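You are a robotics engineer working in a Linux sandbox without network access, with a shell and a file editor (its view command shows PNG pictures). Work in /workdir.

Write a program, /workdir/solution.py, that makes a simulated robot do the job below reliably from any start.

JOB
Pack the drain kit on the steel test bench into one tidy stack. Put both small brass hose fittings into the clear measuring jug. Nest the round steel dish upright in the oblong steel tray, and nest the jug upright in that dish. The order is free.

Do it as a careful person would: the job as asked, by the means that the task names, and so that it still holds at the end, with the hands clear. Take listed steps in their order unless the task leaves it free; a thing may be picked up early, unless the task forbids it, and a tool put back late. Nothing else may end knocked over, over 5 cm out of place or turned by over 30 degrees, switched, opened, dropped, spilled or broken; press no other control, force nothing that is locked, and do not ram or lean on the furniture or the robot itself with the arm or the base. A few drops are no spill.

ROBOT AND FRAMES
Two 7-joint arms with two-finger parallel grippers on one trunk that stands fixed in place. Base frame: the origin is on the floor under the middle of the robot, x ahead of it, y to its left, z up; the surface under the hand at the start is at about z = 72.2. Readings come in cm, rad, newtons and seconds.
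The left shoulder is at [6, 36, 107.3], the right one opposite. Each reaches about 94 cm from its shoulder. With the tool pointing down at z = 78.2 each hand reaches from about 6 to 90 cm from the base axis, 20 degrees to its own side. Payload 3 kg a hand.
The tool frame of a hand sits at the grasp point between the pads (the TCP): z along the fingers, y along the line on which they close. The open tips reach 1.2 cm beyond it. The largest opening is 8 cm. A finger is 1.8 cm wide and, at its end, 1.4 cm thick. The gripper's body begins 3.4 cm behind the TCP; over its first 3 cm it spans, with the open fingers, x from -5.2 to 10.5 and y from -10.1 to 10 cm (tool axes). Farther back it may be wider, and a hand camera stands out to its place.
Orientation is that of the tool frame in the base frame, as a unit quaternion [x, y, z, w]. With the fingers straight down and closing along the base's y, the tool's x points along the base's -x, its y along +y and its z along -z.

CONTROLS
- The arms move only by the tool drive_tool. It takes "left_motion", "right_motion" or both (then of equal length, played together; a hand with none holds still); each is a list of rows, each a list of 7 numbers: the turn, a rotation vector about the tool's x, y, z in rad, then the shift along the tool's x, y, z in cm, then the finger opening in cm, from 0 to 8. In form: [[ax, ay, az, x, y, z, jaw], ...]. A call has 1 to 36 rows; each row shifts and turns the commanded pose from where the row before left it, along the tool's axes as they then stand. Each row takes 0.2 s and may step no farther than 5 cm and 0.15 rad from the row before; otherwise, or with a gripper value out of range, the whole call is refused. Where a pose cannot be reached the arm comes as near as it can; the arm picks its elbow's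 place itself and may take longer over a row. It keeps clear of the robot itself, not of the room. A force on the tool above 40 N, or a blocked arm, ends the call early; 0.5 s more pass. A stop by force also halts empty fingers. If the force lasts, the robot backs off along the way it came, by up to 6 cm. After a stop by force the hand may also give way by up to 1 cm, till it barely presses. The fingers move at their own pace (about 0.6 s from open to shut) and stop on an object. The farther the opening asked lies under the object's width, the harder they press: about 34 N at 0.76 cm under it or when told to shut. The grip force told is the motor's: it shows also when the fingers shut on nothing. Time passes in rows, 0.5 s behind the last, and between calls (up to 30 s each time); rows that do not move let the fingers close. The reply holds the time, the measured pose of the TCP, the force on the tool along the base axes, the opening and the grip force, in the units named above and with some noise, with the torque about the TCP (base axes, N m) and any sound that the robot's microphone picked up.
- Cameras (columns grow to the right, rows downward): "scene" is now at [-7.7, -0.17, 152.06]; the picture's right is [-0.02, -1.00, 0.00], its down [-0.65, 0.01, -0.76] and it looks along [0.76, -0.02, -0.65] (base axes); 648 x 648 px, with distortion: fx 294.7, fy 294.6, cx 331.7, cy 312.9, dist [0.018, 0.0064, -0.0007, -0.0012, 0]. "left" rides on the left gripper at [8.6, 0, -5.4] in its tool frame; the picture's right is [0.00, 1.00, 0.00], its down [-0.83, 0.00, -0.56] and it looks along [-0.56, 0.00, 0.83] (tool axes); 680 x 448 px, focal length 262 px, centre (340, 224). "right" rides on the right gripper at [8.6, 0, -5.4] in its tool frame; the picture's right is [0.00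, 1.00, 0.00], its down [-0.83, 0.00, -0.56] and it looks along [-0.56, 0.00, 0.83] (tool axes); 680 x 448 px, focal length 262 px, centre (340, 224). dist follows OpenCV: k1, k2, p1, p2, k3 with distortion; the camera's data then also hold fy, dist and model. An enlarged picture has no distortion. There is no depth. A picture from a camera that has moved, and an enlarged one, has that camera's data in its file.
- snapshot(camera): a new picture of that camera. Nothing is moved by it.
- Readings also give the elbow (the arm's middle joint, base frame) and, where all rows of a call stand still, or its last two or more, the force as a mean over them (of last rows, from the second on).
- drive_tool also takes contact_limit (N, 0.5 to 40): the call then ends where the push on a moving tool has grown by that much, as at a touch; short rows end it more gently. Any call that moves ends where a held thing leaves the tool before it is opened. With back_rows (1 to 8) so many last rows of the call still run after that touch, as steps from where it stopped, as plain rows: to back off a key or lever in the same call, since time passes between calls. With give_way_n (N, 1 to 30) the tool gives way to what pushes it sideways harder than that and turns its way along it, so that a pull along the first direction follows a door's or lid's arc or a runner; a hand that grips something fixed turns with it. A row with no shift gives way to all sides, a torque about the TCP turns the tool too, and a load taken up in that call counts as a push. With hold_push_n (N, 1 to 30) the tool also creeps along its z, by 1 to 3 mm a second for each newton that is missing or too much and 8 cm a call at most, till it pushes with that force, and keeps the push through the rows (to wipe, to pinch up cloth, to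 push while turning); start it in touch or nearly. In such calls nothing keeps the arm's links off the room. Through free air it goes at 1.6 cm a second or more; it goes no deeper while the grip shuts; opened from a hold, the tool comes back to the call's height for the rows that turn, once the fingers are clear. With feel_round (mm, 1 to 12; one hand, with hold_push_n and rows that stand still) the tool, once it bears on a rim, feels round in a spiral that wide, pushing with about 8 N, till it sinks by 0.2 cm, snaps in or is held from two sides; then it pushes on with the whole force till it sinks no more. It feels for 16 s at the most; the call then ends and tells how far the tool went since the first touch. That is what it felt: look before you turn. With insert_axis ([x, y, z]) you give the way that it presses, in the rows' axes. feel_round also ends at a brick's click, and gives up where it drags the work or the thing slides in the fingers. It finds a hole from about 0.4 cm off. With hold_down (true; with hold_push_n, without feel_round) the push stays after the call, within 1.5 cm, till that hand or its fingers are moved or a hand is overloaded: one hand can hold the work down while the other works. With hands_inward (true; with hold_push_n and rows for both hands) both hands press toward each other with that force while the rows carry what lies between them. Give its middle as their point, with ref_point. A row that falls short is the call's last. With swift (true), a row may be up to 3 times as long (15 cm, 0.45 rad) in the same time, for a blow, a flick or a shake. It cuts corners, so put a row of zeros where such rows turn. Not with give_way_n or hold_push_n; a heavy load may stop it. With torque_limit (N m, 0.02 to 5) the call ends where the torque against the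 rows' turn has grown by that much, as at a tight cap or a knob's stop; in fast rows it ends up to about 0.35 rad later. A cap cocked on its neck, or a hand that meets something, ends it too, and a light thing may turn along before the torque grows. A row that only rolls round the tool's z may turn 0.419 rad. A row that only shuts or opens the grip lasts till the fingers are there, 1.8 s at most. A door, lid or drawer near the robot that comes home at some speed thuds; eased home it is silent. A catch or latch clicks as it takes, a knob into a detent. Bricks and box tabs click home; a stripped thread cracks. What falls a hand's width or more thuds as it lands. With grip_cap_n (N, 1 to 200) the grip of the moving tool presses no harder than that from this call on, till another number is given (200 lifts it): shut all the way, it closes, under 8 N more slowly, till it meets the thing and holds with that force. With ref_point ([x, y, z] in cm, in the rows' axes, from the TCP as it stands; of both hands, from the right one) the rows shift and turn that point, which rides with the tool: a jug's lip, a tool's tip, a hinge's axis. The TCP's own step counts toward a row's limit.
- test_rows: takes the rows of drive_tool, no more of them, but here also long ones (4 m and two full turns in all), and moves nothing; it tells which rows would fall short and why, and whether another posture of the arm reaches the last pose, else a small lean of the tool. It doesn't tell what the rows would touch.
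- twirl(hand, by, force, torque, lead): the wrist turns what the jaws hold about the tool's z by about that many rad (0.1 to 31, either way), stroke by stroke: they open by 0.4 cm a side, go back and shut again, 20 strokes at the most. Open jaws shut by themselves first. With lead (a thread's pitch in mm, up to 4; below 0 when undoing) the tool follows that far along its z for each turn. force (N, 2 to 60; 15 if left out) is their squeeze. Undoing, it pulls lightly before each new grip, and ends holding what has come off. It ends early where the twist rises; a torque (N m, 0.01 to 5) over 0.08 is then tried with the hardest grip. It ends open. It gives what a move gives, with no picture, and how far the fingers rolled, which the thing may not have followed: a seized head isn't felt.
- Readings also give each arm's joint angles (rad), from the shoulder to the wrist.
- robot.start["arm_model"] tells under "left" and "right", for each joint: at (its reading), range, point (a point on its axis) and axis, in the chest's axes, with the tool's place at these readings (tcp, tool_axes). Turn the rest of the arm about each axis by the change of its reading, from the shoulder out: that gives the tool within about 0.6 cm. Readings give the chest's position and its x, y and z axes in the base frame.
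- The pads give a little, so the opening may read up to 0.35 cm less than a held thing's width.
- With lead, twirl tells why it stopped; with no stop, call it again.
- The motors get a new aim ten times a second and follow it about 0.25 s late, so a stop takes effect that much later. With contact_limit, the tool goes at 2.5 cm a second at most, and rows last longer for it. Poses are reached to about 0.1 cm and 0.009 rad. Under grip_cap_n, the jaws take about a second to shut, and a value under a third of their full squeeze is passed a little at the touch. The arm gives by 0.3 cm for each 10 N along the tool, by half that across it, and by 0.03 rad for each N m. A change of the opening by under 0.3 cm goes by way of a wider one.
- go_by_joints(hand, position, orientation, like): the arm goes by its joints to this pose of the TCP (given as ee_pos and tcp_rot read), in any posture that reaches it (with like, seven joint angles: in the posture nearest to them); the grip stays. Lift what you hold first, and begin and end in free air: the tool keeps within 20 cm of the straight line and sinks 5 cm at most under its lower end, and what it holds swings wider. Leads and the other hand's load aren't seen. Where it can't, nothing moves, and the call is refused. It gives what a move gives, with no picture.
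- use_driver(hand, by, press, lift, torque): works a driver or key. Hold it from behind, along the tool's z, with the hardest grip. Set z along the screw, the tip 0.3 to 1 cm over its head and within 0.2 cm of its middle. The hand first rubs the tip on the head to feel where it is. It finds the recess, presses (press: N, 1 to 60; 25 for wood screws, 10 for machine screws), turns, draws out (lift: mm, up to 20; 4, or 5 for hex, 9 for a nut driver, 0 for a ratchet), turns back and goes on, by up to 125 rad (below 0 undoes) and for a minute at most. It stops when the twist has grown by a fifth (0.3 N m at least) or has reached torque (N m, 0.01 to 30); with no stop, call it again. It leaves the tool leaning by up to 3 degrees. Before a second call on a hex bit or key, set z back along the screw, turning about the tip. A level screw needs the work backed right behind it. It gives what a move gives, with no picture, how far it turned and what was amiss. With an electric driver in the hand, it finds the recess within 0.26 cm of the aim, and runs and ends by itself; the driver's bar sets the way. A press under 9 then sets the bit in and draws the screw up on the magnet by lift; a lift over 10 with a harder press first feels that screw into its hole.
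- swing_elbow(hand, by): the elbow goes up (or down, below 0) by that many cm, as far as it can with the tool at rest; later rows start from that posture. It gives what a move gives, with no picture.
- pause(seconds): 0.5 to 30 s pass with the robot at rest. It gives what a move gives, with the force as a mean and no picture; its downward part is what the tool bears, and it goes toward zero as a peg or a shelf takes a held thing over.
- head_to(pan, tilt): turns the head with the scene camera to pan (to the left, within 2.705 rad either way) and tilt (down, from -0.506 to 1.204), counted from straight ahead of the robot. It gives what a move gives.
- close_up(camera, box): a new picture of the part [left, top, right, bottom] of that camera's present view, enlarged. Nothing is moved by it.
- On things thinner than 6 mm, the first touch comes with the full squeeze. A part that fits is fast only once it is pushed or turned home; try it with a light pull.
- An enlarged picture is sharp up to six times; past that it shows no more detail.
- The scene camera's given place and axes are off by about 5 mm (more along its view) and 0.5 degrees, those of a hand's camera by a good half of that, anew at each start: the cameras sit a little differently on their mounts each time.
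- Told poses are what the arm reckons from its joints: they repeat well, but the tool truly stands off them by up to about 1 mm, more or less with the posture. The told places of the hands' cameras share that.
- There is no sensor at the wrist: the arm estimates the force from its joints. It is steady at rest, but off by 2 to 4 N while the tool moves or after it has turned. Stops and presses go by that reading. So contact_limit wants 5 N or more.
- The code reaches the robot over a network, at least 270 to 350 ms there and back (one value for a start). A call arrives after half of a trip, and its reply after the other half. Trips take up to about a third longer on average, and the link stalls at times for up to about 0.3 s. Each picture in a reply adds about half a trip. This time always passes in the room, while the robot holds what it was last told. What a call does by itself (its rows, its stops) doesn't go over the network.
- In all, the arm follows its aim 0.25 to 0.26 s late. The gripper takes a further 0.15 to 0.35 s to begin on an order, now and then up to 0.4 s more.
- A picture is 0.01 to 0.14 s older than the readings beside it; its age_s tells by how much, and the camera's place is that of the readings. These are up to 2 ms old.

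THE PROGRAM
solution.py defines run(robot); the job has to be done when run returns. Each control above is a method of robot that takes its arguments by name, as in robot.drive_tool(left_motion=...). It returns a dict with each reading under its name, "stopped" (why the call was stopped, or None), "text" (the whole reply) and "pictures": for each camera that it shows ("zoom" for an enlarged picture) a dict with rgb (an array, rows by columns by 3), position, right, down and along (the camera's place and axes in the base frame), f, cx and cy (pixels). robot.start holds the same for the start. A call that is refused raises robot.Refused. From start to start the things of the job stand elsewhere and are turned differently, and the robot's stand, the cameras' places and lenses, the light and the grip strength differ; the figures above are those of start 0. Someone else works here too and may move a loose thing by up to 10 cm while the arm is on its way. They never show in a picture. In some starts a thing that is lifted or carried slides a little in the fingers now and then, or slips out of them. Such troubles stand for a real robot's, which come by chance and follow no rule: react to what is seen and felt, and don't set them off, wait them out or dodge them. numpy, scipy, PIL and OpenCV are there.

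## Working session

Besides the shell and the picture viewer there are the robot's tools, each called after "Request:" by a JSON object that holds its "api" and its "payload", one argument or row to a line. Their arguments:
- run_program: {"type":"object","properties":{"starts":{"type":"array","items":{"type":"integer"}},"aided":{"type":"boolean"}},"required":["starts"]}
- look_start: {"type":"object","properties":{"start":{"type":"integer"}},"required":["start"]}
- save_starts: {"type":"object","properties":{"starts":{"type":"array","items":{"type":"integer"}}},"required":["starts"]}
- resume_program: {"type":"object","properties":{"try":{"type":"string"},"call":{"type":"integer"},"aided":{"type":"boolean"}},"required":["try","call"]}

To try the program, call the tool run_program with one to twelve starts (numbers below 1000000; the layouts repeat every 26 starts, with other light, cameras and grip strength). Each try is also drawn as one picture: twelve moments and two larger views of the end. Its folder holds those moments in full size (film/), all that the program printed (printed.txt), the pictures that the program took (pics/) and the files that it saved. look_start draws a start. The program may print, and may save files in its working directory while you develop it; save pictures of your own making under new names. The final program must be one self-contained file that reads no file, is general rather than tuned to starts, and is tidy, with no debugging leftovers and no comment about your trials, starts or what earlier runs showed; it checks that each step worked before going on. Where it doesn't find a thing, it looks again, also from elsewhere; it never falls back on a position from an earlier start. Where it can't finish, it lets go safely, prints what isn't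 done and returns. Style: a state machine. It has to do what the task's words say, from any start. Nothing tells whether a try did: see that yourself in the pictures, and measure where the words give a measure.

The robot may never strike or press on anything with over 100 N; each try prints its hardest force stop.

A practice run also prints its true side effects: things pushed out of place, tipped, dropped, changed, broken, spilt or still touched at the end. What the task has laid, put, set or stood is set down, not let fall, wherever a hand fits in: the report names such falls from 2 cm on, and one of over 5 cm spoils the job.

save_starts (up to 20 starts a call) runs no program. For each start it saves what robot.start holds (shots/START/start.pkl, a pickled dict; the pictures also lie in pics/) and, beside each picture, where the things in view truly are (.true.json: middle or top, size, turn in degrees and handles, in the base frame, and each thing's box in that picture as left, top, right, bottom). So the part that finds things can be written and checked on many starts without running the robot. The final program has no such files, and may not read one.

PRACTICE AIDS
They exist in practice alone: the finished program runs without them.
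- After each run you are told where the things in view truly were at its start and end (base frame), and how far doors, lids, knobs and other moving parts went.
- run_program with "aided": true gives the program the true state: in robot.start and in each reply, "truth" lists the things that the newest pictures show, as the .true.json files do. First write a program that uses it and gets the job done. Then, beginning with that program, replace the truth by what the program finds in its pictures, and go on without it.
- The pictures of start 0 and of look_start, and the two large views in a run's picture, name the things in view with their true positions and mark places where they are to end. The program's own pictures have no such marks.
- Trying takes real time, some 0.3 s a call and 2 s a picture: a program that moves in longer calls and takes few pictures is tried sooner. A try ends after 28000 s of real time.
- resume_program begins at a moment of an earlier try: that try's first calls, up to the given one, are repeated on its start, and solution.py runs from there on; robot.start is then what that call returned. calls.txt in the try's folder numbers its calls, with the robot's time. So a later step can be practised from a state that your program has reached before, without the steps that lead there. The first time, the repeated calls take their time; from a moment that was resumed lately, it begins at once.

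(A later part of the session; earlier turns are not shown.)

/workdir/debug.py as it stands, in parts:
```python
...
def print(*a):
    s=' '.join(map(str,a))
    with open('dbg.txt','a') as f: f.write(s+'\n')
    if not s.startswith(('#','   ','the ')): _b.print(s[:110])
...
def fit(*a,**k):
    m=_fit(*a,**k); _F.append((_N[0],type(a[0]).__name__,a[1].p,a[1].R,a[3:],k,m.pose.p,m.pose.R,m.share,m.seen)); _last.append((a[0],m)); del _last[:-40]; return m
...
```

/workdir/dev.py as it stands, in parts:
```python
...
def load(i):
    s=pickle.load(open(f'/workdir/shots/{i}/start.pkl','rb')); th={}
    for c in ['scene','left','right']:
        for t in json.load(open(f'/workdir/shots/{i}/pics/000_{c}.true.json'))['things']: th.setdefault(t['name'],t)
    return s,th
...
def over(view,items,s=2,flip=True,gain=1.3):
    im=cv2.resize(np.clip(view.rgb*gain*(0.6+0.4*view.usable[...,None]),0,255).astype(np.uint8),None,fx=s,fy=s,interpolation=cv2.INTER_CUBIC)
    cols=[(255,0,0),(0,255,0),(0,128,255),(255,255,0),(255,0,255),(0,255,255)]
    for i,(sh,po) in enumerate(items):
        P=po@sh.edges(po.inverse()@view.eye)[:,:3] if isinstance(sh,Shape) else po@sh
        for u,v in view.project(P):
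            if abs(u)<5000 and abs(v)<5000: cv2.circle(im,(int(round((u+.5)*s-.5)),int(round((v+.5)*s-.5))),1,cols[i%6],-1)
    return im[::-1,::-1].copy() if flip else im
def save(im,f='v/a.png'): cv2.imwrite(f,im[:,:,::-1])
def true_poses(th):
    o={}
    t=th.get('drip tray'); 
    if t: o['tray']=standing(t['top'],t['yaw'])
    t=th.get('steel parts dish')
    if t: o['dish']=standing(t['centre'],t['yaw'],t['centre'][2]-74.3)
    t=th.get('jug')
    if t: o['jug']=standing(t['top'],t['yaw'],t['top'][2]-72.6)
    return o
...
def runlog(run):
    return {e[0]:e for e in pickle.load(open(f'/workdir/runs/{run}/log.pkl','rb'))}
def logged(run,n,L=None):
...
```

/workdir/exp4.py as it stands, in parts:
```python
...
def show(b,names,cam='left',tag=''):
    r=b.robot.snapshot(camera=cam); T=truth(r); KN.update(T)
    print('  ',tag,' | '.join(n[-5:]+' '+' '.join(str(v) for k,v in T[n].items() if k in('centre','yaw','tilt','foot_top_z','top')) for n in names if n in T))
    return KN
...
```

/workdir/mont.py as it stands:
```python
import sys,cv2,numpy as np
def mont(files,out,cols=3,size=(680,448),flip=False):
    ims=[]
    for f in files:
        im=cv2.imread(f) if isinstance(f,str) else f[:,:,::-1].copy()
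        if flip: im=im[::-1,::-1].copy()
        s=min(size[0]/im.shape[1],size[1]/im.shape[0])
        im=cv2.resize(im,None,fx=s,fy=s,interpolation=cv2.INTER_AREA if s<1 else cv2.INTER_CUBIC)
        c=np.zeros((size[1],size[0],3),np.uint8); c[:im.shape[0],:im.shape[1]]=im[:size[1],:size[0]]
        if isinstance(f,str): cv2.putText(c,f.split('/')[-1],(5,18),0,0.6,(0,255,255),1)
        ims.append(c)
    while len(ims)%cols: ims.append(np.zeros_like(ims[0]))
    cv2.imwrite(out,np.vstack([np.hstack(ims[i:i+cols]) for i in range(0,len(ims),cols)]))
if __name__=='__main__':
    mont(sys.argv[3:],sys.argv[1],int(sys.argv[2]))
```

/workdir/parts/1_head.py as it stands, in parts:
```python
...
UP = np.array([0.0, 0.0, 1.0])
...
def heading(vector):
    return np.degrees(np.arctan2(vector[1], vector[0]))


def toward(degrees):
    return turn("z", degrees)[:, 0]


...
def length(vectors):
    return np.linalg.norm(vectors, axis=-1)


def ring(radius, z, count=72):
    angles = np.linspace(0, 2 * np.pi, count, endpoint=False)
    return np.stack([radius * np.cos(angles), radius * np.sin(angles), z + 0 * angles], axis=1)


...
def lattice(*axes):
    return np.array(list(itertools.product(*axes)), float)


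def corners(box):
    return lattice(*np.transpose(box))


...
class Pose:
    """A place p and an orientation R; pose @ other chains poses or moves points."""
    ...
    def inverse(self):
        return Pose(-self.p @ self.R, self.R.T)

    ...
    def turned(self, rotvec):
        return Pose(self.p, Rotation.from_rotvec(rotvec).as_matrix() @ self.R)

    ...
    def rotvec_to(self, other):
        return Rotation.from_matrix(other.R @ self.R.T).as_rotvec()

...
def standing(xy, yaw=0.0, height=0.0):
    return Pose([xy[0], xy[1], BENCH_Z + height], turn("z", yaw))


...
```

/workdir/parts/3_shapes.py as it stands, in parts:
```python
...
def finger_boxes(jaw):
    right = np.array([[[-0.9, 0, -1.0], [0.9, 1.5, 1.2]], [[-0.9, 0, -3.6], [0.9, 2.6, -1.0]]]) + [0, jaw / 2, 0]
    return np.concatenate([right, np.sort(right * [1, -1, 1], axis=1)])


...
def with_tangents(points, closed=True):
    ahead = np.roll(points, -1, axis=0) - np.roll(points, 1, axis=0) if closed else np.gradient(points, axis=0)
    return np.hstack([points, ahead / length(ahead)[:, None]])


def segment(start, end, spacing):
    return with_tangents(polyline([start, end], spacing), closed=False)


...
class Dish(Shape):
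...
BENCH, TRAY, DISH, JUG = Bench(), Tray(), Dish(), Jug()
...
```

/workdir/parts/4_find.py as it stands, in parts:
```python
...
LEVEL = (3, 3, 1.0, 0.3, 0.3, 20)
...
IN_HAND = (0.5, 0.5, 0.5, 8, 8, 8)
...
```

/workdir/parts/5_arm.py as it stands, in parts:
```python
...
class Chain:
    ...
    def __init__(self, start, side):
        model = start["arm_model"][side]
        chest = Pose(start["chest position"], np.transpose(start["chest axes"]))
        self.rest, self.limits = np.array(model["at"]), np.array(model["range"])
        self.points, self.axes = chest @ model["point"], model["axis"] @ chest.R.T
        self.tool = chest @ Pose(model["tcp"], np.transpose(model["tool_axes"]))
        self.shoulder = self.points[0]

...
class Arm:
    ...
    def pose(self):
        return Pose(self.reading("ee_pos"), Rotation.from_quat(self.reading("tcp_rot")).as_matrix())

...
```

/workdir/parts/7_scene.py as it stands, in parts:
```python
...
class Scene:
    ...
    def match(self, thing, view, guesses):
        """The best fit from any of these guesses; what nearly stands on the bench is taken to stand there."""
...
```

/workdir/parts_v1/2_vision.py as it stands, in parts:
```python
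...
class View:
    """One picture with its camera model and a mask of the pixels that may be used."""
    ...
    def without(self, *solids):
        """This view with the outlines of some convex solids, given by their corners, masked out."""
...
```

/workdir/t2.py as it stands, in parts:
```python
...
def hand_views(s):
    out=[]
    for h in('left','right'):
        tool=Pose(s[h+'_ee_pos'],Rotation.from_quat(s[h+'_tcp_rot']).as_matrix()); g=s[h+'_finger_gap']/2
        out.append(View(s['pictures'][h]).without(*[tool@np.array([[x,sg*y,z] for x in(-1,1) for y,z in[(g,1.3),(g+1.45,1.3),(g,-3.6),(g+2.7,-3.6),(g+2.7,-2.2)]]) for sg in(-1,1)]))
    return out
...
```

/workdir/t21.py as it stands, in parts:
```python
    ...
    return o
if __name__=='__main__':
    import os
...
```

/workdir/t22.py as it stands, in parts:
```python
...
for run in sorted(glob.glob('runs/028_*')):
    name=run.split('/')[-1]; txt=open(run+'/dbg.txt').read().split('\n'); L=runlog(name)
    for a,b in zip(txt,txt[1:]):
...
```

View /workdir/v/a.png

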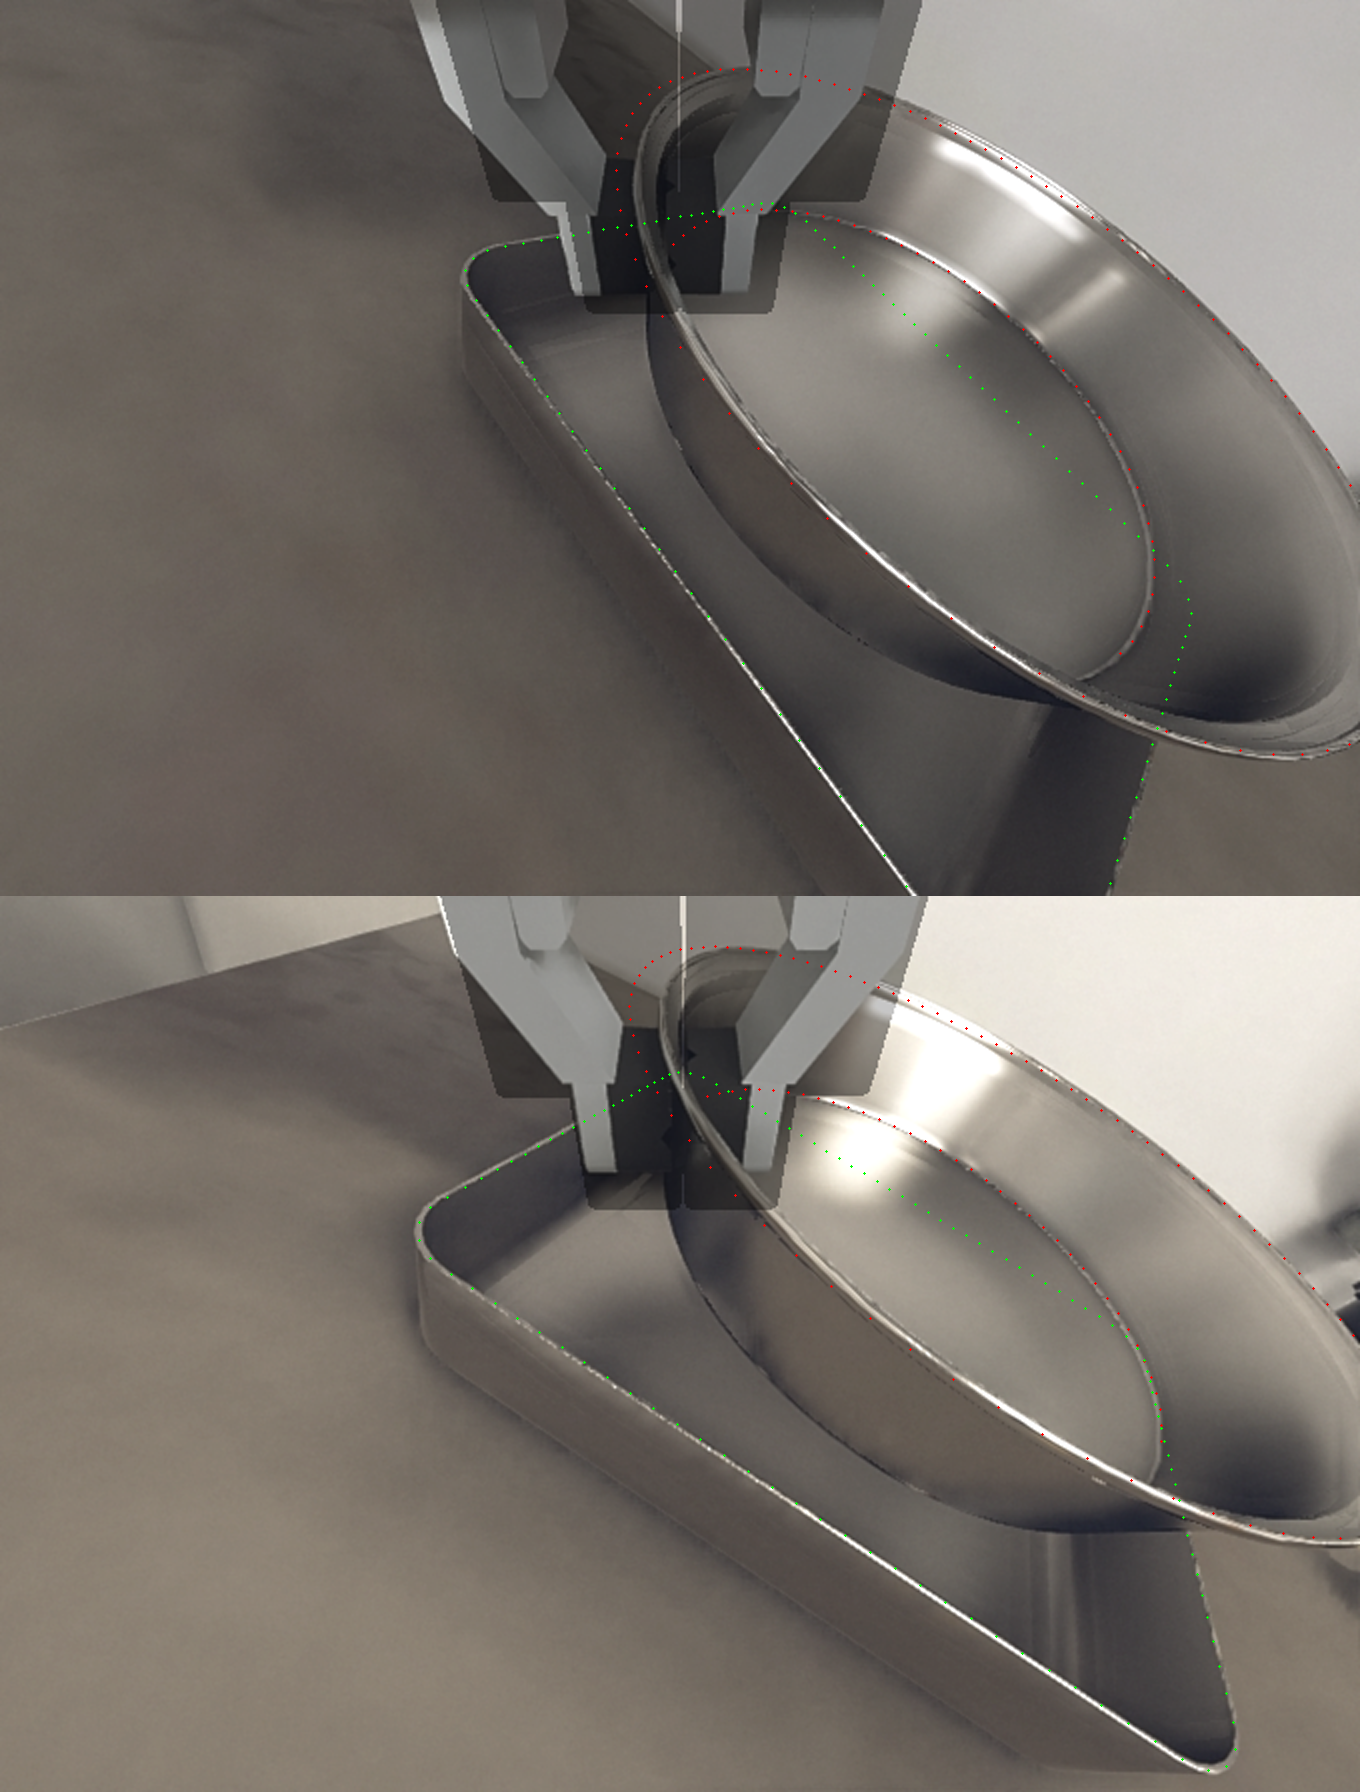

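```bash
cd /workdir && cat > t24.py <<'E'
from dev import *
import re,os
D=[]
for run in sorted(glob.glob('runs/02[4-9]_*')+glob.glob('runs/03*')):
    name=run.split('/')[-1]; f=run+'/dbg.txt' if os.path.exists(run+'/dbg.txt') else run+'/printed.txt'
    if not os.path.exists(run+'/log.pkl'): continue
    L=runlog(name); last=None
    for line in open(f):
        m=re.match(r'\s+#(\d+) in hand dish',line)
        if m: 
            n=int(m.group(1)); kind='hand'
        else:
            m=re.match(r'\s+#(\d+) perch sh',line)
            if not m: continue
            n=int(m.group(1)); kind='perch'
        if n not in L: continue
        _,control,a,r,pics=L[n]; k=list(pics)[0]
        F=sorted([f for f in glob.glob(f'/workdir/runs/{name}/pics/*.png') if not f.split('/')[-1].startswith('000')],key=lambda f:int(f.split('/')[-1].split('_')[0]))
        p=dict(pics[k]); p['rgb']=cv2.imread(F[sorted(L).index(n)])[:,:,::-1].copy(); h=a['camera']
        T={t['name']:t for t in r.get('truth',[])}
        D.append(dict(name=name,n=n,kind=kind,pic=p,p=np.array(r[h+'_ee_pos']),R=Rotation.from_quat(r[h+'_tcp_rot']).as_matrix(),gap=r[h+'_finger_gap'],T=T))
pickle.dump(D,open('perch.pkl','wb')); print(len(D),sum(d['kind']=='perch' for d in D))
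for d in D:
    if d['kind']=='perch':
        t=d['T']['steel parts dish']; tool=Pose(d['p'],d['R']); print(d['name'],d['n'],tool.inverse()@t['centre'],t['tilt'],d['gap'],t.get('foot_top_z'),round(180-tool.tilt))
E
python t24.py
```

```text
71 20
024_start0 91 [0.46 6.04 3.3 ] 1 0.31 [76.5, 81.0] 20
024_start7 147 [-0.06  5.93  5.03] 1 0.4 [76.5, 80.9] 21
025_start1 81 [0.48 6.11 3.33] 0 0.26 [77.1, 81.4] 23
025_start16 54 [ 0.56 -6.01  3.31] 0 0.32 [76.8, 81.0] 20
025_start4 112 [-0.19  6.12  3.28] 1 0.43 [76.5, 81.0] 20
028_start10 63 [-0.36  6.05  3.1 ] 1 0.26 [76.2, 80.8] 19
028_start11 85 [-0.66  6.11  3.29] 0 0.3 [76.5, 80.8] 20
028_start11 87 [-0.57  6.07  3.4 ] 1 0.3 [76.3, 80.8] 20
028_start2 67 [ 0.59 -6.07  3.34] 2 0.26 [76.5, 81.2] 19
028_start2 69 [ 0.69 -6.05  3.34] 1 0.26 [76.1, 80.8] 19
028_start23 84 [ 0.39 -6.07  3.34] 1 0.28 [76.3, 80.7] 20
028_start24 139 [-0.    6.15  3.23] 1 0.46 [76.2, 80.7] 20
028_start3 60 [ 0.08 -6.14  3.38] 1 0.47 [76.2, 80.7] 20
028_start3 82 [-0.35 -6.04  3.36] 2 0.27 [76.2, 81.0] 22
028_start5 66 [-0.03  6.16  3.43] 1 0.47 [75.8, 80.5] 19
028_start5 68 [-0.03  6.19  3.42] 1 0.47 [76.3, 80.6] 20
028_start6 108 [ 0.27 -6.1   3.3 ] 1 0.27 [76.4, 81.0] 19
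028_start8 60 [ 0.44 -6.08  3.24] 0 0.4 [76.5, 80.8] 20
028_start9 65 [-0.52 -6.01  3.42] 2 0.27 [75.9, 80.6] 19
028_start9 84 [1.57 6.26 3.83] 0 0.49 [76.1, 80.4] 32
```

```bash
cd /workdir && cat > t25.py <<'E'
from dev import *
D=[d for d in pickle.load(open('perch.pkl','rb')) if d['kind']=='perch']
def masks(d,mode):
    tool=Pose(d['p'],d['R']); v=View(d['pic'])
    return v.without(*[tool@corners(b) for b in finger_boxes(d['gap'])]) if mode else v
class Held(Dish):
    def __init__(s,tool,rim=7.47,rz=4.15,floor=6.25,fz=1.4,foot=None,front=1.0):
        super().__init__(); s.levels=(with_tangents(ring(rim,rz,144)),with_tangents(ring(floor,fz,72))); s.seat=fz; s.tool=tool; s.foot=foot; s.front=front
    def edges(s,eye):
        E=Dish.edges(s,eye)
        if s.foot:
            f=with_tangents(ring(*s.foot,72)); E=np.vstack([E,f[f[:,:2]@eye[:2]>0.8*length(eye[:2])*s.foot[0]]])
        L=s.tool.inverse()@E[:,:3]; e=s.tool.inverse()@eye
        # where the sight line crosses the fingers' front plane
        t=(e[0]-0.9)/np.maximum(e[0]-L[:,0],1e-6); X=e+(L-e)*t[:,None]
        hidden=(L[:,0]<s.front)&(np.abs(X[:,1])<2.0+np.maximum(0,-X[:,2])*0.9)&(X[:,2]<1.6)
        return E[~hidden]
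def trial(f,label,show=False,seeds=2):
    E=[]
    for d in D:
      for seed in range(seeds):
        rng=np.random.default_rng(seed); tool=Pose(d['p'],d['R']); t=d['T']['steel parts dish']; tr=d['T']['drip tray']
        g=Pose(np.array(t['centre'])-[0,0,2.1]+rng.normal(0,0.15,3)).turned(rng.normal(0,0.02,3))
        gt=standing(np.array(tr['top'])+rng.normal(0,0.15,3),tr['yaw'])
        dish,tray=f(d,tool,g,gt)
        c=dish.pose@[0,0,2.1]; err=(c-tray.pose.p)-(np.array(t['centre'])-np.array(tr['top'])+[0,0,0.4])
        u=toward(heading(np.array(d['pic']['position'])-c)); w=np.cross(UP,u)*np.sign(np.cross(UP,u)@(tool.p-c))
        n=dish.pose.R[:,2]
        E.append([err@u,err@w,err[2],err@gt.R[:,0],dish.pose.tilt-t['tilt'],dish.share,tray.share])
        if show and seed==0: print(d['name'],d['n'],np.array(E[-1]),'tilt',t['tilt'],round(t['foot_top_z'][1]-t['foot_top_z'][0]-4.2,1),np.degrees([n@u,n@w]))
    E=np.array(E); print(label,'mean',E.mean(0),'sd',E.std(0)[:5],'max',abs(E).max(0)[:4])
R=(0.6,0.4,0.3,0.2)
def base(d,tool,g,gt):
    v=masks(d,1); dish=fit(DISH,g,[v],IN_HAND,R,g.inverse()@tool.p)
    return dish,fit(TRAY,gt,[v.without(dish.pose@DISH.skin)],LEVEL,R)
def var(reaches=R,tray=TRAY,**k):
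    def f(d,tool,g,gt):
        v=masks(d,0); dish=fit(Held(g.inverse()@tool,**k),g,[v],IN_HAND,reaches,g.inverse()@tool.p)
        return dish,fit(tray,gt,[masks(d,1).without(dish.pose@DISH.skin)],LEVEL,R)
    return f
if __name__=='__main__':
    trial(base,'base',True)
    trial(var(),'unmasked',True)
    for rim in(7.4,7.53): trial(var(rim=rim),f'rim {rim}')
    for rz in(4.0,4.08): trial(var(rz=rz),f'rz {rz}')
    for fl,fz in((6.15,1.4),(6.35,1.4),(6.25,1.25),(6.25,1.55),(6.05,1.1)): trial(var(floor=fl,fz=fz),f'floor {fl} {fz}')
E
python t25.py
```

```text
024_start0 91 [0.12 0.04 0.15 0.07 0.21 0.57 0.8 ] tilt 1 0.3 [-1.21 -0.03]
024_start7 147 [ 0.14  0.03  0.2   0.1  -0.95  0.6   0.81] tilt 1 0.2 [-0.05 -0.01]
025_start1 81 [-0.01  0.16 -0.07  0.16  0.84  0.43  0.81] tilt 0 0.1 [-0.63  0.55]
025_start16 54 [ 0.06 -0.06  0.08  0.07  0.24  0.53  0.67] tilt 0 0.0 [0.22 0.11]
025_start4 112 [ 0.16  0.11  0.21  0.1  -0.49  0.48  0.75] tilt 1 0.3 [-0.51  0.08]
028_start10 63 [ 0.45  0.34  0.28  0.12 -0.8   0.52  0.82] tilt 1 0.4 [ 0.18 -0.1 ]
028_start11 85 [ 0.    0.    0.06 -0.    0.42  0.49  0.8 ] tilt 0 0.1 [0.24 0.34]
028_start11 87 [-0.04  0.09  0.13 -0.1  -0.6   0.55  0.83] tilt 1 0.3 [ 0.16 -0.37]
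028_start2 67 [ 0.14  0.12  0.09  0.15 -1.43  0.48  0.76] tilt 2 0.5 [ 0.07 -0.57]
028_start2 69 [ 0.01  0.06  0.06  0.02 -0.28  0.48  0.79] tilt 1 0.5 [ 0.51 -0.5 ]
028_start23 84 [ 0.15  0.12  0.15 -0.03 -0.63  0.52  0.78] tilt 1 0.2 [0.01 0.37]
028_start24 139 [-0.14  0.1   0.03  0.16 -0.37  0.51  0.63] tilt 1 0.3 [-0.14  0.62]
028_start3 60 [-0.07 -0.05  0.01  0.06 -0.17  0.42  0.74] tilt 1 0.3 [ 0.77 -0.31]
028_start3 82 [ 0.24  0.22  0.2   0.18 -1.8   0.57  0.79] tilt 2 0.6 [ 0.04 -0.2 ]
028_start5 66 [-0.31  0.24 -0.06 -0.39 -0.93  0.54  0.68] tilt 1 0.5 [ 0.02 -0.07]
028_start5 68 [ 0.    0.05  0.07 -0.02 -0.87  0.49  0.67] tilt 1 0.1 [0.12 0.05]
028_start6 108 [ 0.26  0.06  0.31 -0.14 -0.77  0.54  0.64] tilt 1 0.4 [-0.22  0.03]
028_start8 60 [-0.04  0.06 -0.09  0.07  0.52  0.45  0.72] tilt 0 0.1 [ 0.29 -0.43]
028_start9 65 [ 0.27  0.32  0.08 -0.19 -1.89  0.45  0.85] tilt 2 0.5 [ 0.1  -0.05]
028_start9 84 [-0.05  0.02  0.09  0.05  0.13  0.91  0.78] tilt 0 0.1 [-0.01 -0.13]
base mean [ 0.07  0.12  0.1   0.01 -0.25  0.51  0.75] sd [0.2  0.14 0.13 0.15 1.17] max [0.45 0.47 0.37 0.39]
024_start0 91 [0.07 0.01 0.13 0.05 0.12 0.56 0.8 ] tilt 1 0.3 [-1.12 -0.06]
024_start7 147 [ 0.15  0.04  0.21  0.11 -0.93  0.65  0.81] tilt 1 0.2 [-0.06 -0.02]
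025_start1 81 [-0.24  0.05 -0.16  0.08  0.76  0.32  0.82] tilt 0 0.1 [-0.48  0.59]
025_start16 54 [ 0.04 -0.07  0.08  0.06  0.28  0.63  0.67] tilt 0 0.0 [0.27 0.08]
025_start4 112 [ 0.22  0.14  0.23  0.14 -0.33  0.6   0.75] tilt 1 0.3 [-0.64  0.2 ]
028_start10 63 [ 0.22  0.19  0.22  0.09 -0.18  0.59  0.81] tilt 1 0.4 [ 0.63 -0.53]
028_start11 85 [ 0.2   0.15  0.17 -0.02  0.12  0.59  0.8 ] tilt 0 0.1 [-0.1   0.07]
028_start11 87 [ 0.15  0.23  0.23 -0.11 -0.37  0.61  0.83] tilt 1 0.3 [-0.15 -0.61]
028_start2 67 [-0.27  0.14 -0.14 -0.26 -0.17  0.36  0.76] tilt 2 0.5 [1.14 1.42]
028_start2 69 [ 0.02  0.07  0.07  0.02 -0.4   0.44  0.79] tilt 1 0.5 [0.58 0.12]
028_start23 84 [ 0.04  0.02  0.08  0.   -0.38  0.49  0.78] tilt 1 0.2 [0.34 0.51]
028_start24 139 [-0.26  0.17 -0.01  0.3  -0.25  0.59  0.64] tilt 1 0.3 [0.09 0.75]
028_start3 60 [-0.01 -0.    0.05  0.01 -0.25  0.5   0.74] tilt 1 0.3 [ 0.64 -0.39]
028_start3 82 [ 0.02  0.06  0.08  0.06 -1.15  0.52  0.79] tilt 2 0.6 [ 0.79 -0.32]
028_start5 66 [-0.4   0.19 -0.12 -0.44 -0.66  0.58  0.68] tilt 1 0.5 [ 0.34 -0.03]
028_start5 68 [-0.35  0.2  -0.13 -0.41  0.24  0.57  0.64] tilt 1 0.1 [1.11 0.57]
028_start6 108 [ 0.13 -0.05  0.25 -0.12 -0.88  0.49  0.64] tilt 1 0.4 [0.11 0.06]
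028_start8 60 [0.   0.06 0.08 0.04 0.42 0.54 0.71] tilt 0 0.1 [ 0.25 -0.35]
028_start9 65 [-0.42  0.1  -0.15  0.43 -0.55  0.44  0.85] tilt 2 0.5 [1.41 0.34]
028_start9 84 [-0.23 -0.32  0.07 -0.02  0.2   0.82  0.79] tilt 0 0.1 [ 0.08 -0.18]
unmasked mean [-0.03  0.08  0.07 -0.01 -0.09  0.53  0.75] sd [0.22 0.15 0.14 0.19 1.02] max [0.42 0.53 0.36 0.44]
rim 7.4 mean [ 0.03  0.08  0.08 -0.02  0.08  0.53  0.76] sd [0.27 0.15 0.17 0.19 1.08] max [0.62 0.59 0.35 0.38]
rim 7.53 mean [-0.08  0.07  0.07 -0.04 -0.18  0.55  0.76] sd [0.2  0.14 0.13 0.19 1.09] max [0.49 0.55 0.35 0.52]
rz 4.0 mean [-0.1   0.09  0.15 -0.03  0.09  0.5   0.76] sd [0.22 0.15 0.17 0.22 0.85] max [0.4  0.47 0.48 0.45]
rz 4.08 mean [-0.07  0.07  0.11 -0.01 -0.07  0.54  0.76] sd [0.23 0.15 0.18 0.19 0.79] max [0.61 0.43 0.4  0.45]
floor 6.15 1.4 mean [-0.02  0.04  0.08 -0.03 -0.17  0.56  0.75] sd [0.21 0.14 0.14 0.18 1.07] max [0.57 0.57 0.4  0.52]
floor 6.35 1.4 mean [-0.07  0.09  0.05 -0.04  0.07  0.51  0.76] sd [0.25 0.15 0.17 0.2  1.14] max [0.7  0.47 0.38 0.43]
floor 6.25 1.25 mean [-0.01  0.03  0.11 -0.03 -0.02  0.67  0.75] sd [0.19 0.13 0.13 0.14 0.94] max [0.63 0.54 0.36 0.54]
floor 6.25 1.55 mean [-0.04  0.07  0.05 -0.02  0.09  0.51  0.75] sd [0.21 0.16 0.16 0.19 1.13] max [0.39 0.46 0.35 0.43]
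floor 6.05 1.1 mean [-0.29 -0.08 -0.03 -0.    0.55  0.51  0.75] sd [0.31 0.16 0.19 0.31 1.14] max [0.82 0.58 0.38 0.78]
```

```bash
cd /workdir && python - <<'E'
from dev import *
o=[]
for i,c in((0,'left'),(5,'right'),(16,'left'),(31,'right')):
    s,th=load(i); p=s['pictures'][c]; print(p['f'],p['cx'],p['cy'],p.get('dist'),s[c+'_finger_gap'])
    o.append(cv2.resize(np.array(p['rgb'])[200:448,100:580],None,fx=2,fy=2,interpolation=cv2.INTER_CUBIC))
save(np.vstack([np.hstack(o[:2]),np.hstack(o[2:])]))
E
```

```text
261.6 340.0 224.0 None 8.01
261.6 340.0 224.0 None 7.99
261.6 340.0 224.0 None 8.01
261.6 340.0 224.0 None 8.01
```

View /workdir/v/a.png

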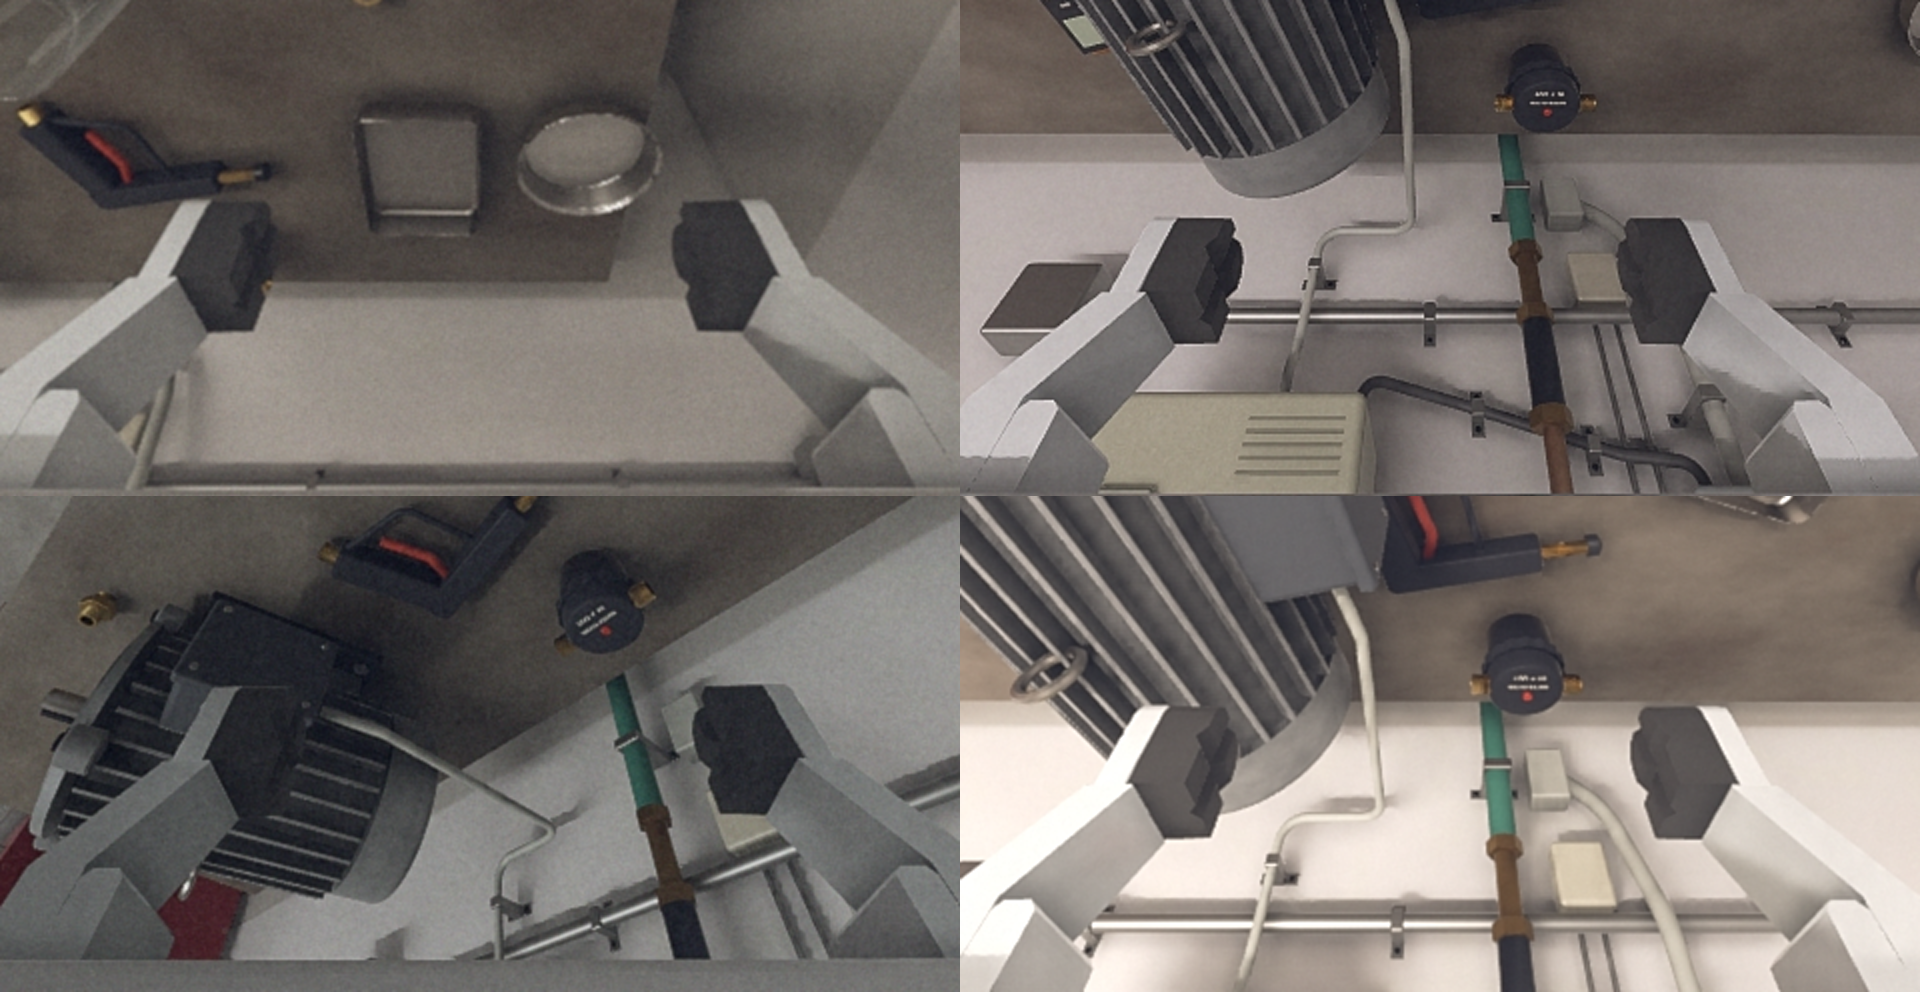

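```bash
cd /workdir && cat > t26.py <<'E'
from dev import *
class Pads(Shape):
    def __init__(s,Y=5.05,z0=-1.0,w=0.9,tip=1.2,y0=4.35):
        path=[[w,y0,tip],[w,Y,tip],[w,Y,z0],[-w,Y,z0],[-w,y0,z0]]
        E=[segment(np.array(a)*[1,k,1],np.array(b)*[1,k,1],0.1)[1:-1] for k in(1,-1) for a,b in zip(path,path[1:])]
        s.levels=(np.vstack(E),)
S=[]
for i in range(46):
    s,th=load(i)
    for c in('left','right'):
        tool=Pose(s[c+'_ee_pos'],Rotation.from_quat(s[c+'_tcp_rot']).as_matrix()); S.append((i,c,View(s['pictures'][c]),tool,s[c+'_finger_gap']))
SP=(0.4,0.4,0.4,0.3,0.3,0.3)
def cal(P,v,tool,starts=lattice((-.25,.25),(-.25,.25),(-.25,.25))):
    return max((fit(P,tool@Pose(o),[v],SP,(0.4,0.25,0.15,0.1)) for o in starts),key=lambda m:m.share)
if __name__=='__main__':
    o=[]
    P=Pads()
    for i,c,v,tool,g in S[:12:3]:
        m=cal(P,v,tool); print(i,c,(tool.inverse()@m.pose).p,m.share)
        o.append(over(v,[(P,m.pose)],3,False)[750:1200,400:1640])
    save(np.vstack(o))
E
python t26.py
```

```text
0 left [-0.32 -0.02  0.73] 0.674945568287752
1 right [-0.21  0.06  0.48] 0.493178561167659
3 left [-0.35 -0.1   0.81] 0.5021635840590003
4 right [-0.2   0.06  0.45] 0.5489517657482754
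```

View /workdir/v/a.png

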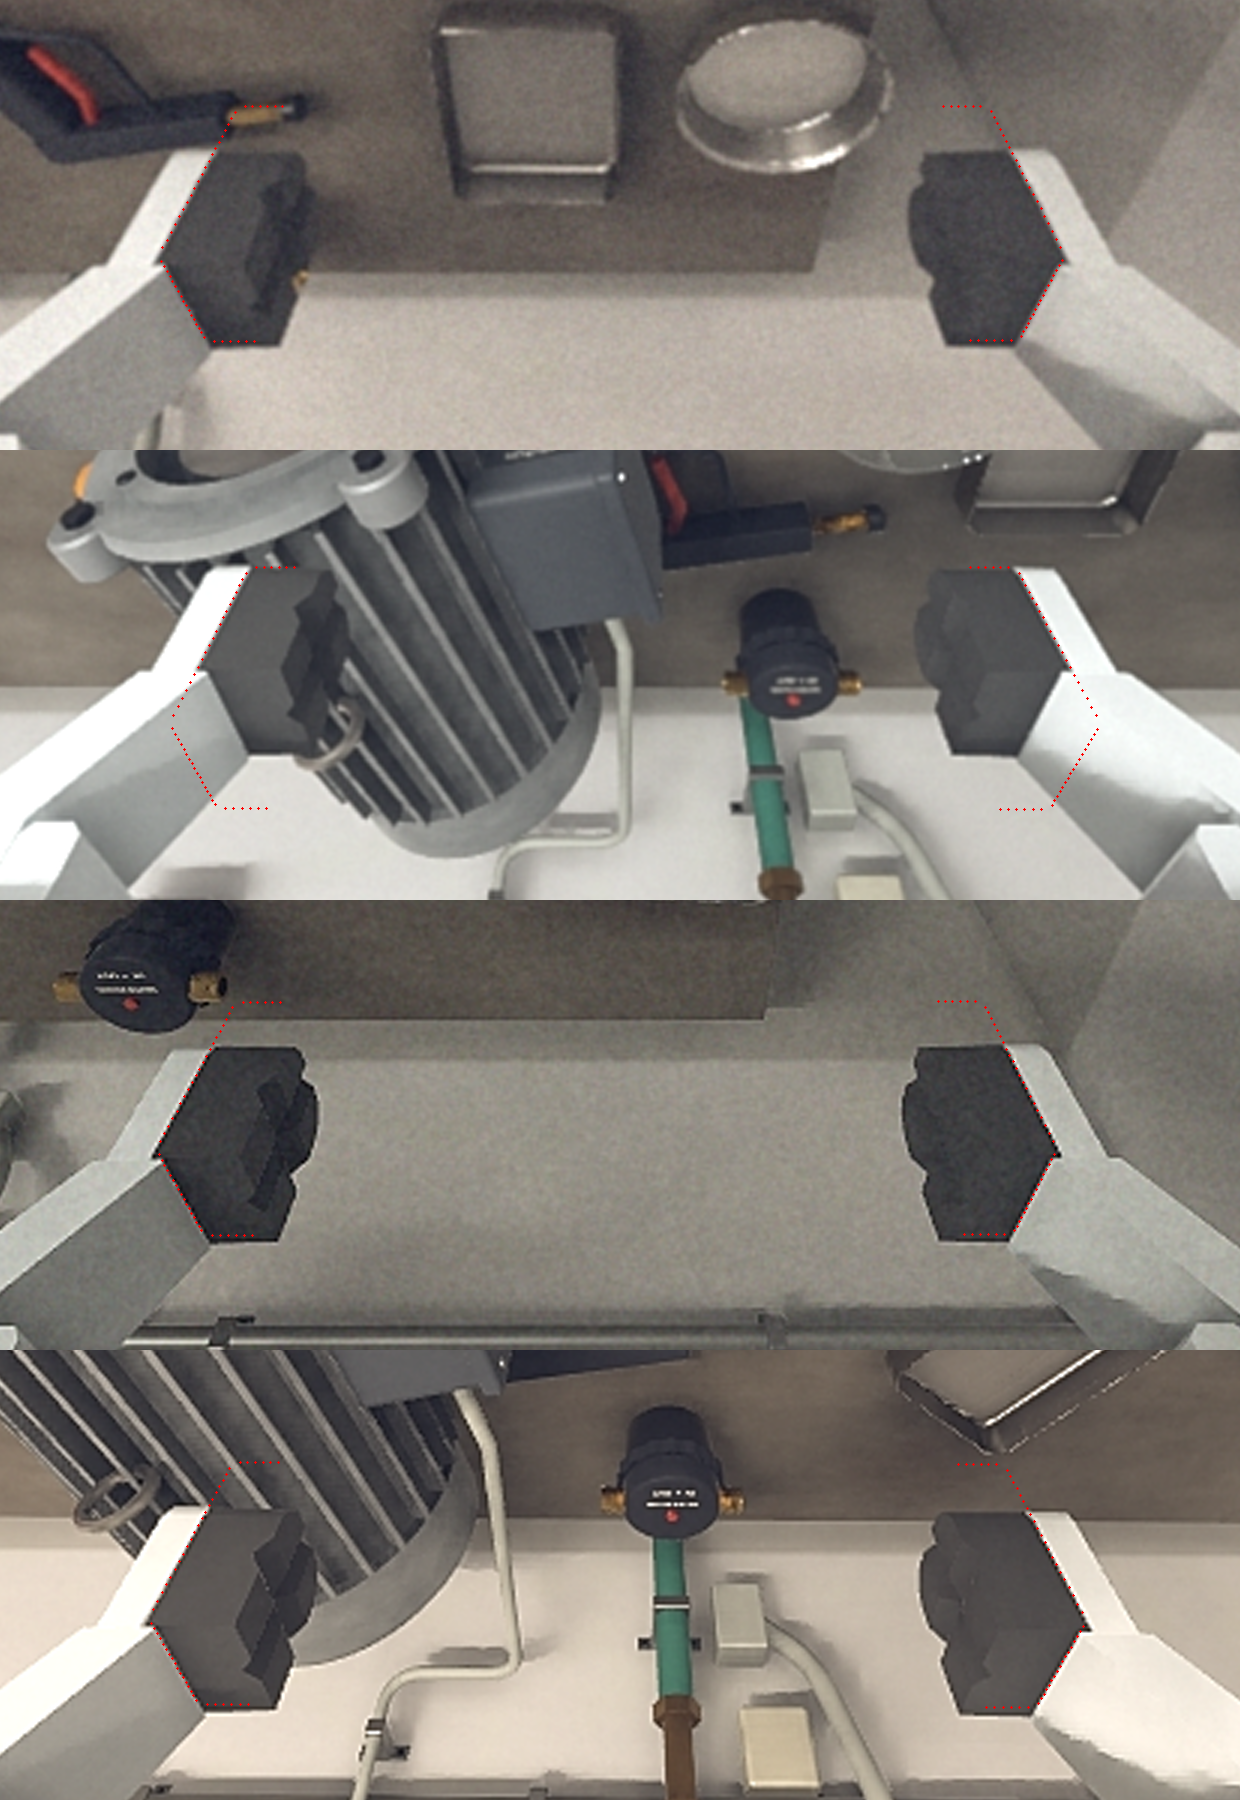

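```bash
cd /workdir && cat > t27.py <<'E'
exec(open('t26.py').read().split("if __name__")[0])
def allcal(P,sub=S,starts=lattice((-.25,.25),(0,),(-.25,.25))):
    M=[cal(P,v,tool,starts) for i,c,v,tool,g in sub]
    O=np.array([[*(tool.inverse()@m.pose).p,*np.degrees(tool.R.T@tool.rotvec_to(m.pose)),m.share] for m,(i,c,v,tool,g) in zip(M,sub)]); return O
for k in (dict(Y=4.9,z0=-0.25,tip=1.15),dict(Y=4.9,z0=-0.3,tip=1.15),dict(Y=4.9,z0=-0.2,tip=1.15),dict(Y=4.9,z0=-0.25,tip=1.15,w=0.85),dict(Y=4.9,z0=-0.25,tip=1.15,w=0.95)):
    O=allcal(Pads(**k,y0=4.2)); print(k,O.mean(0),O.std(0),O[:,6].min())
E
python t27.py
```

```text
{'Y': 4.9, 'z0': -0.25, 'tip': 1.15} [ 0.05  0.04 -0.28 -0.03 -0.01  0.02  0.72] [0.25 0.19 0.27 0.1  0.01 0.07 0.06] 0.39806984687883984
{'Y': 4.9, 'z0': -0.3, 'tip': 1.15} [ 0.05  0.03 -0.24 -0.03 -0.01  0.02  0.66] [0.25 0.19 0.28 0.08 0.01 0.05 0.05] 0.5300021645405399
{'Y': 4.9, 'z0': -0.2, 'tip': 1.15} [ 0.05  0.04 -0.32 -0.03 -0.01  0.01  0.66] [0.26 0.2  0.26 0.09 0.01 0.05 0.05] 0.40213218457258226
{'Y': 4.9, 'z0': -0.25, 'tip': 1.15, 'w': 0.85} [ 0.1   0.04 -0.27 -0.03 -0.    0.02  0.71] [0.25 0.19 0.27 0.1  0.01 0.07 0.05] 0.4058518624154419
{'Y': 4.9, 'z0': -0.25, 'tip': 1.15, 'w': 0.95} [ 0.01  0.03 -0.28 -0.03 -0.01  0.02  0.89] [0.26 0.19 0.27 0.11 0.01 0.07 0.08] 0.4199659817947652
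```

```bash
cd /workdir && cat > t28.py <<'E'
exec(open('t27.py').read().split("for k in")[0])
for k in (dict(Y=4.9,z0=-0.52,tip=0.88,w=0.95),dict(Y=4.9,z0=-0.52,tip=0.88,w=0.98),dict(Y=4.9,z0=-0.5,tip=0.9,w=0.96)):
    P=Pads(**k,y0=4.2); O=allcal(P); print(k,O.mean(0),O.std(0),np.sort(O[:,6])[:8])
print(np.abs(O[:,:3]).max(0))
O2=allcal(P,starts=lattice((-.35,.35),(-.25,.25),(-.35,.35))); print(np.abs(O2-O).max(0), O2[:,6].min())
O3=allcal(P,starts=[(0,0,0)]); print(np.abs(O2-O3).max(0), np.sort(O3[:,6])[:8])
# check against the errors that the runs showed
import re
for name in sorted(glob.glob('runs/028_*')):
    name=name.split('/')[-1]; i=int(name.split('start')[1]); L=runlog(name)
    for line in open(f'runs/{name}/dbg.txt'):
        m=re.match(r'\s+#(\d+) fitting [UN] .*err \[\s*(\S+)\s+(\S+)\s*\]',line)
        if m:
            n=int(m.group(1)); e=np.array([float(m.group(2)),float(m.group(3))]); h=L[n][2]['camera']; r=L[n][3]
            tool=Pose(r[h+'_ee_pos'],Rotation.from_quat(r[h+'_tcp_rot']).as_matrix()); off=tool.R@O2[2*i+(h=='right'),:3]
            T={t['name']:t for t in r['truth']}; c=min((np.array(t['centre']) for k,t in T.items() if k.startswith('brass')),key=lambda c:length(c-tool.p))
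            ray=c-tool@[8.6,0,-5.4]; pred=(off-ray*off[2]/ray[2]*0.7)[:2]
            print(name,n,e,pred,'left',e-pred)
E
python t28.py
```

```text
{'Y': 4.9, 'z0': -0.52, 'tip': 0.88, 'w': 0.95} [ 0.01  0.03 -0.01 -0.04 -0.01  0.02  0.89] [0.25 0.2  0.28 0.11 0.01 0.07 0.04] [0.75 0.81 0.81 0.81 0.82 0.83 0.84 0.85]
{'Y': 4.9, 'z0': -0.52, 'tip': 0.88, 'w': 0.98} [-0.01  0.03 -0.01 -0.04  0.03  0.02  0.87] [0.25 0.2  0.28 0.12 0.01 0.07 0.04] [0.76 0.78 0.78 0.78 0.79 0.79 0.8  0.8 ]
{'Y': 4.9, 'z0': -0.5, 'tip': 0.9, 'w': 0.96} [ 0.01  0.03 -0.03 -0.04  0.    0.02  0.91] [0.25 0.2  0.28 0.12 0.02 0.07 0.04] [0.75 0.83 0.83 0.84 0.84 0.85 0.85 0.85]
[0.73 0.61 0.64]
[0.   0.   0.   0.01 0.   0.01 0.01] 0.7543799041895397
[1.1  0.7  0.96 0.42 0.03 0.2  0.61] [0.33 0.38 0.41 0.41 0.75 0.83 0.83 0.84]
028_start10 15 [-0.16 -0.28] [ 0.   -0.23] left [-0.16 -0.05]
028_start10 34 [ 0.   -0.25] [-0.02 -0.22] left [ 0.02 -0.03]
028_start11 16 [0.45 0.24] [0.23 0.09] left [0.22 0.15]
028_start11 34 [0.14 0.1 ] [ 0.14 -0.  ] left [-0.   0.1]
028_start2 15 [ 0.49 -0.05] [ 0.2  -0.36] left [0.29 0.31]
028_start2 34 [-0.09  0.18] [ 0.06 -0.08] left [-0.15  0.26]
028_start23 15 [-0.1   0.52] [-0.04  0.48] left [-0.06  0.04]
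028_start23 35 [0.36 0.33] [0.4  0.28] left [-0.04  0.05]
028_start23 53 [-0.12 -0.27] [-0.27 -0.08] left [ 0.15 -0.19]
028_start24 15 [-0.01 -0.05] [ 0.11 -0.02] left [-0.12 -0.03]
028_start3 15 [-0.12  0.1 ] [-0.09 -0.12] left [-0.03  0.22]
028_start3 34 [ 0.15 -0.12] [ 0.36 -0.11] left [-0.21 -0.01]
028_start5 15 [-0.59  0.46] [-0.44  0.58] left [-0.15 -0.12]
028_start5 34 [-0.21  0.24] [-0.31  0.46] left [ 0.1  -0.22]
028_start6 15 [-0.57  0.22] [-0.61  0.09] left [0.04 0.13]
028_start6 38 [-0.57  0.21] [-0.6  0.1] left [0.03 0.11]
028_start6 59 [ 0.58 -0.34] [ 0.62 -0.01] left [-0.04 -0.33]
028_start6 79 [-0.61 -0.02] [-0.59 -0.03] left [-0.02  0.01]
028_start8 16 [ 0.03 -0.05] [-0.09  0.06] left [ 0.12 -0.11]
028_start8 34 [0.33 0.12] [0.25 0.1 ] left [0.08 0.02]
028_start9 15 [-0.02  0.25] [ 0.06 -0.03] left [-0.08  0.28]
028_start9 33 [0.01 0.05] [-0.03  0.13] left [ 0.04 -0.08]
```

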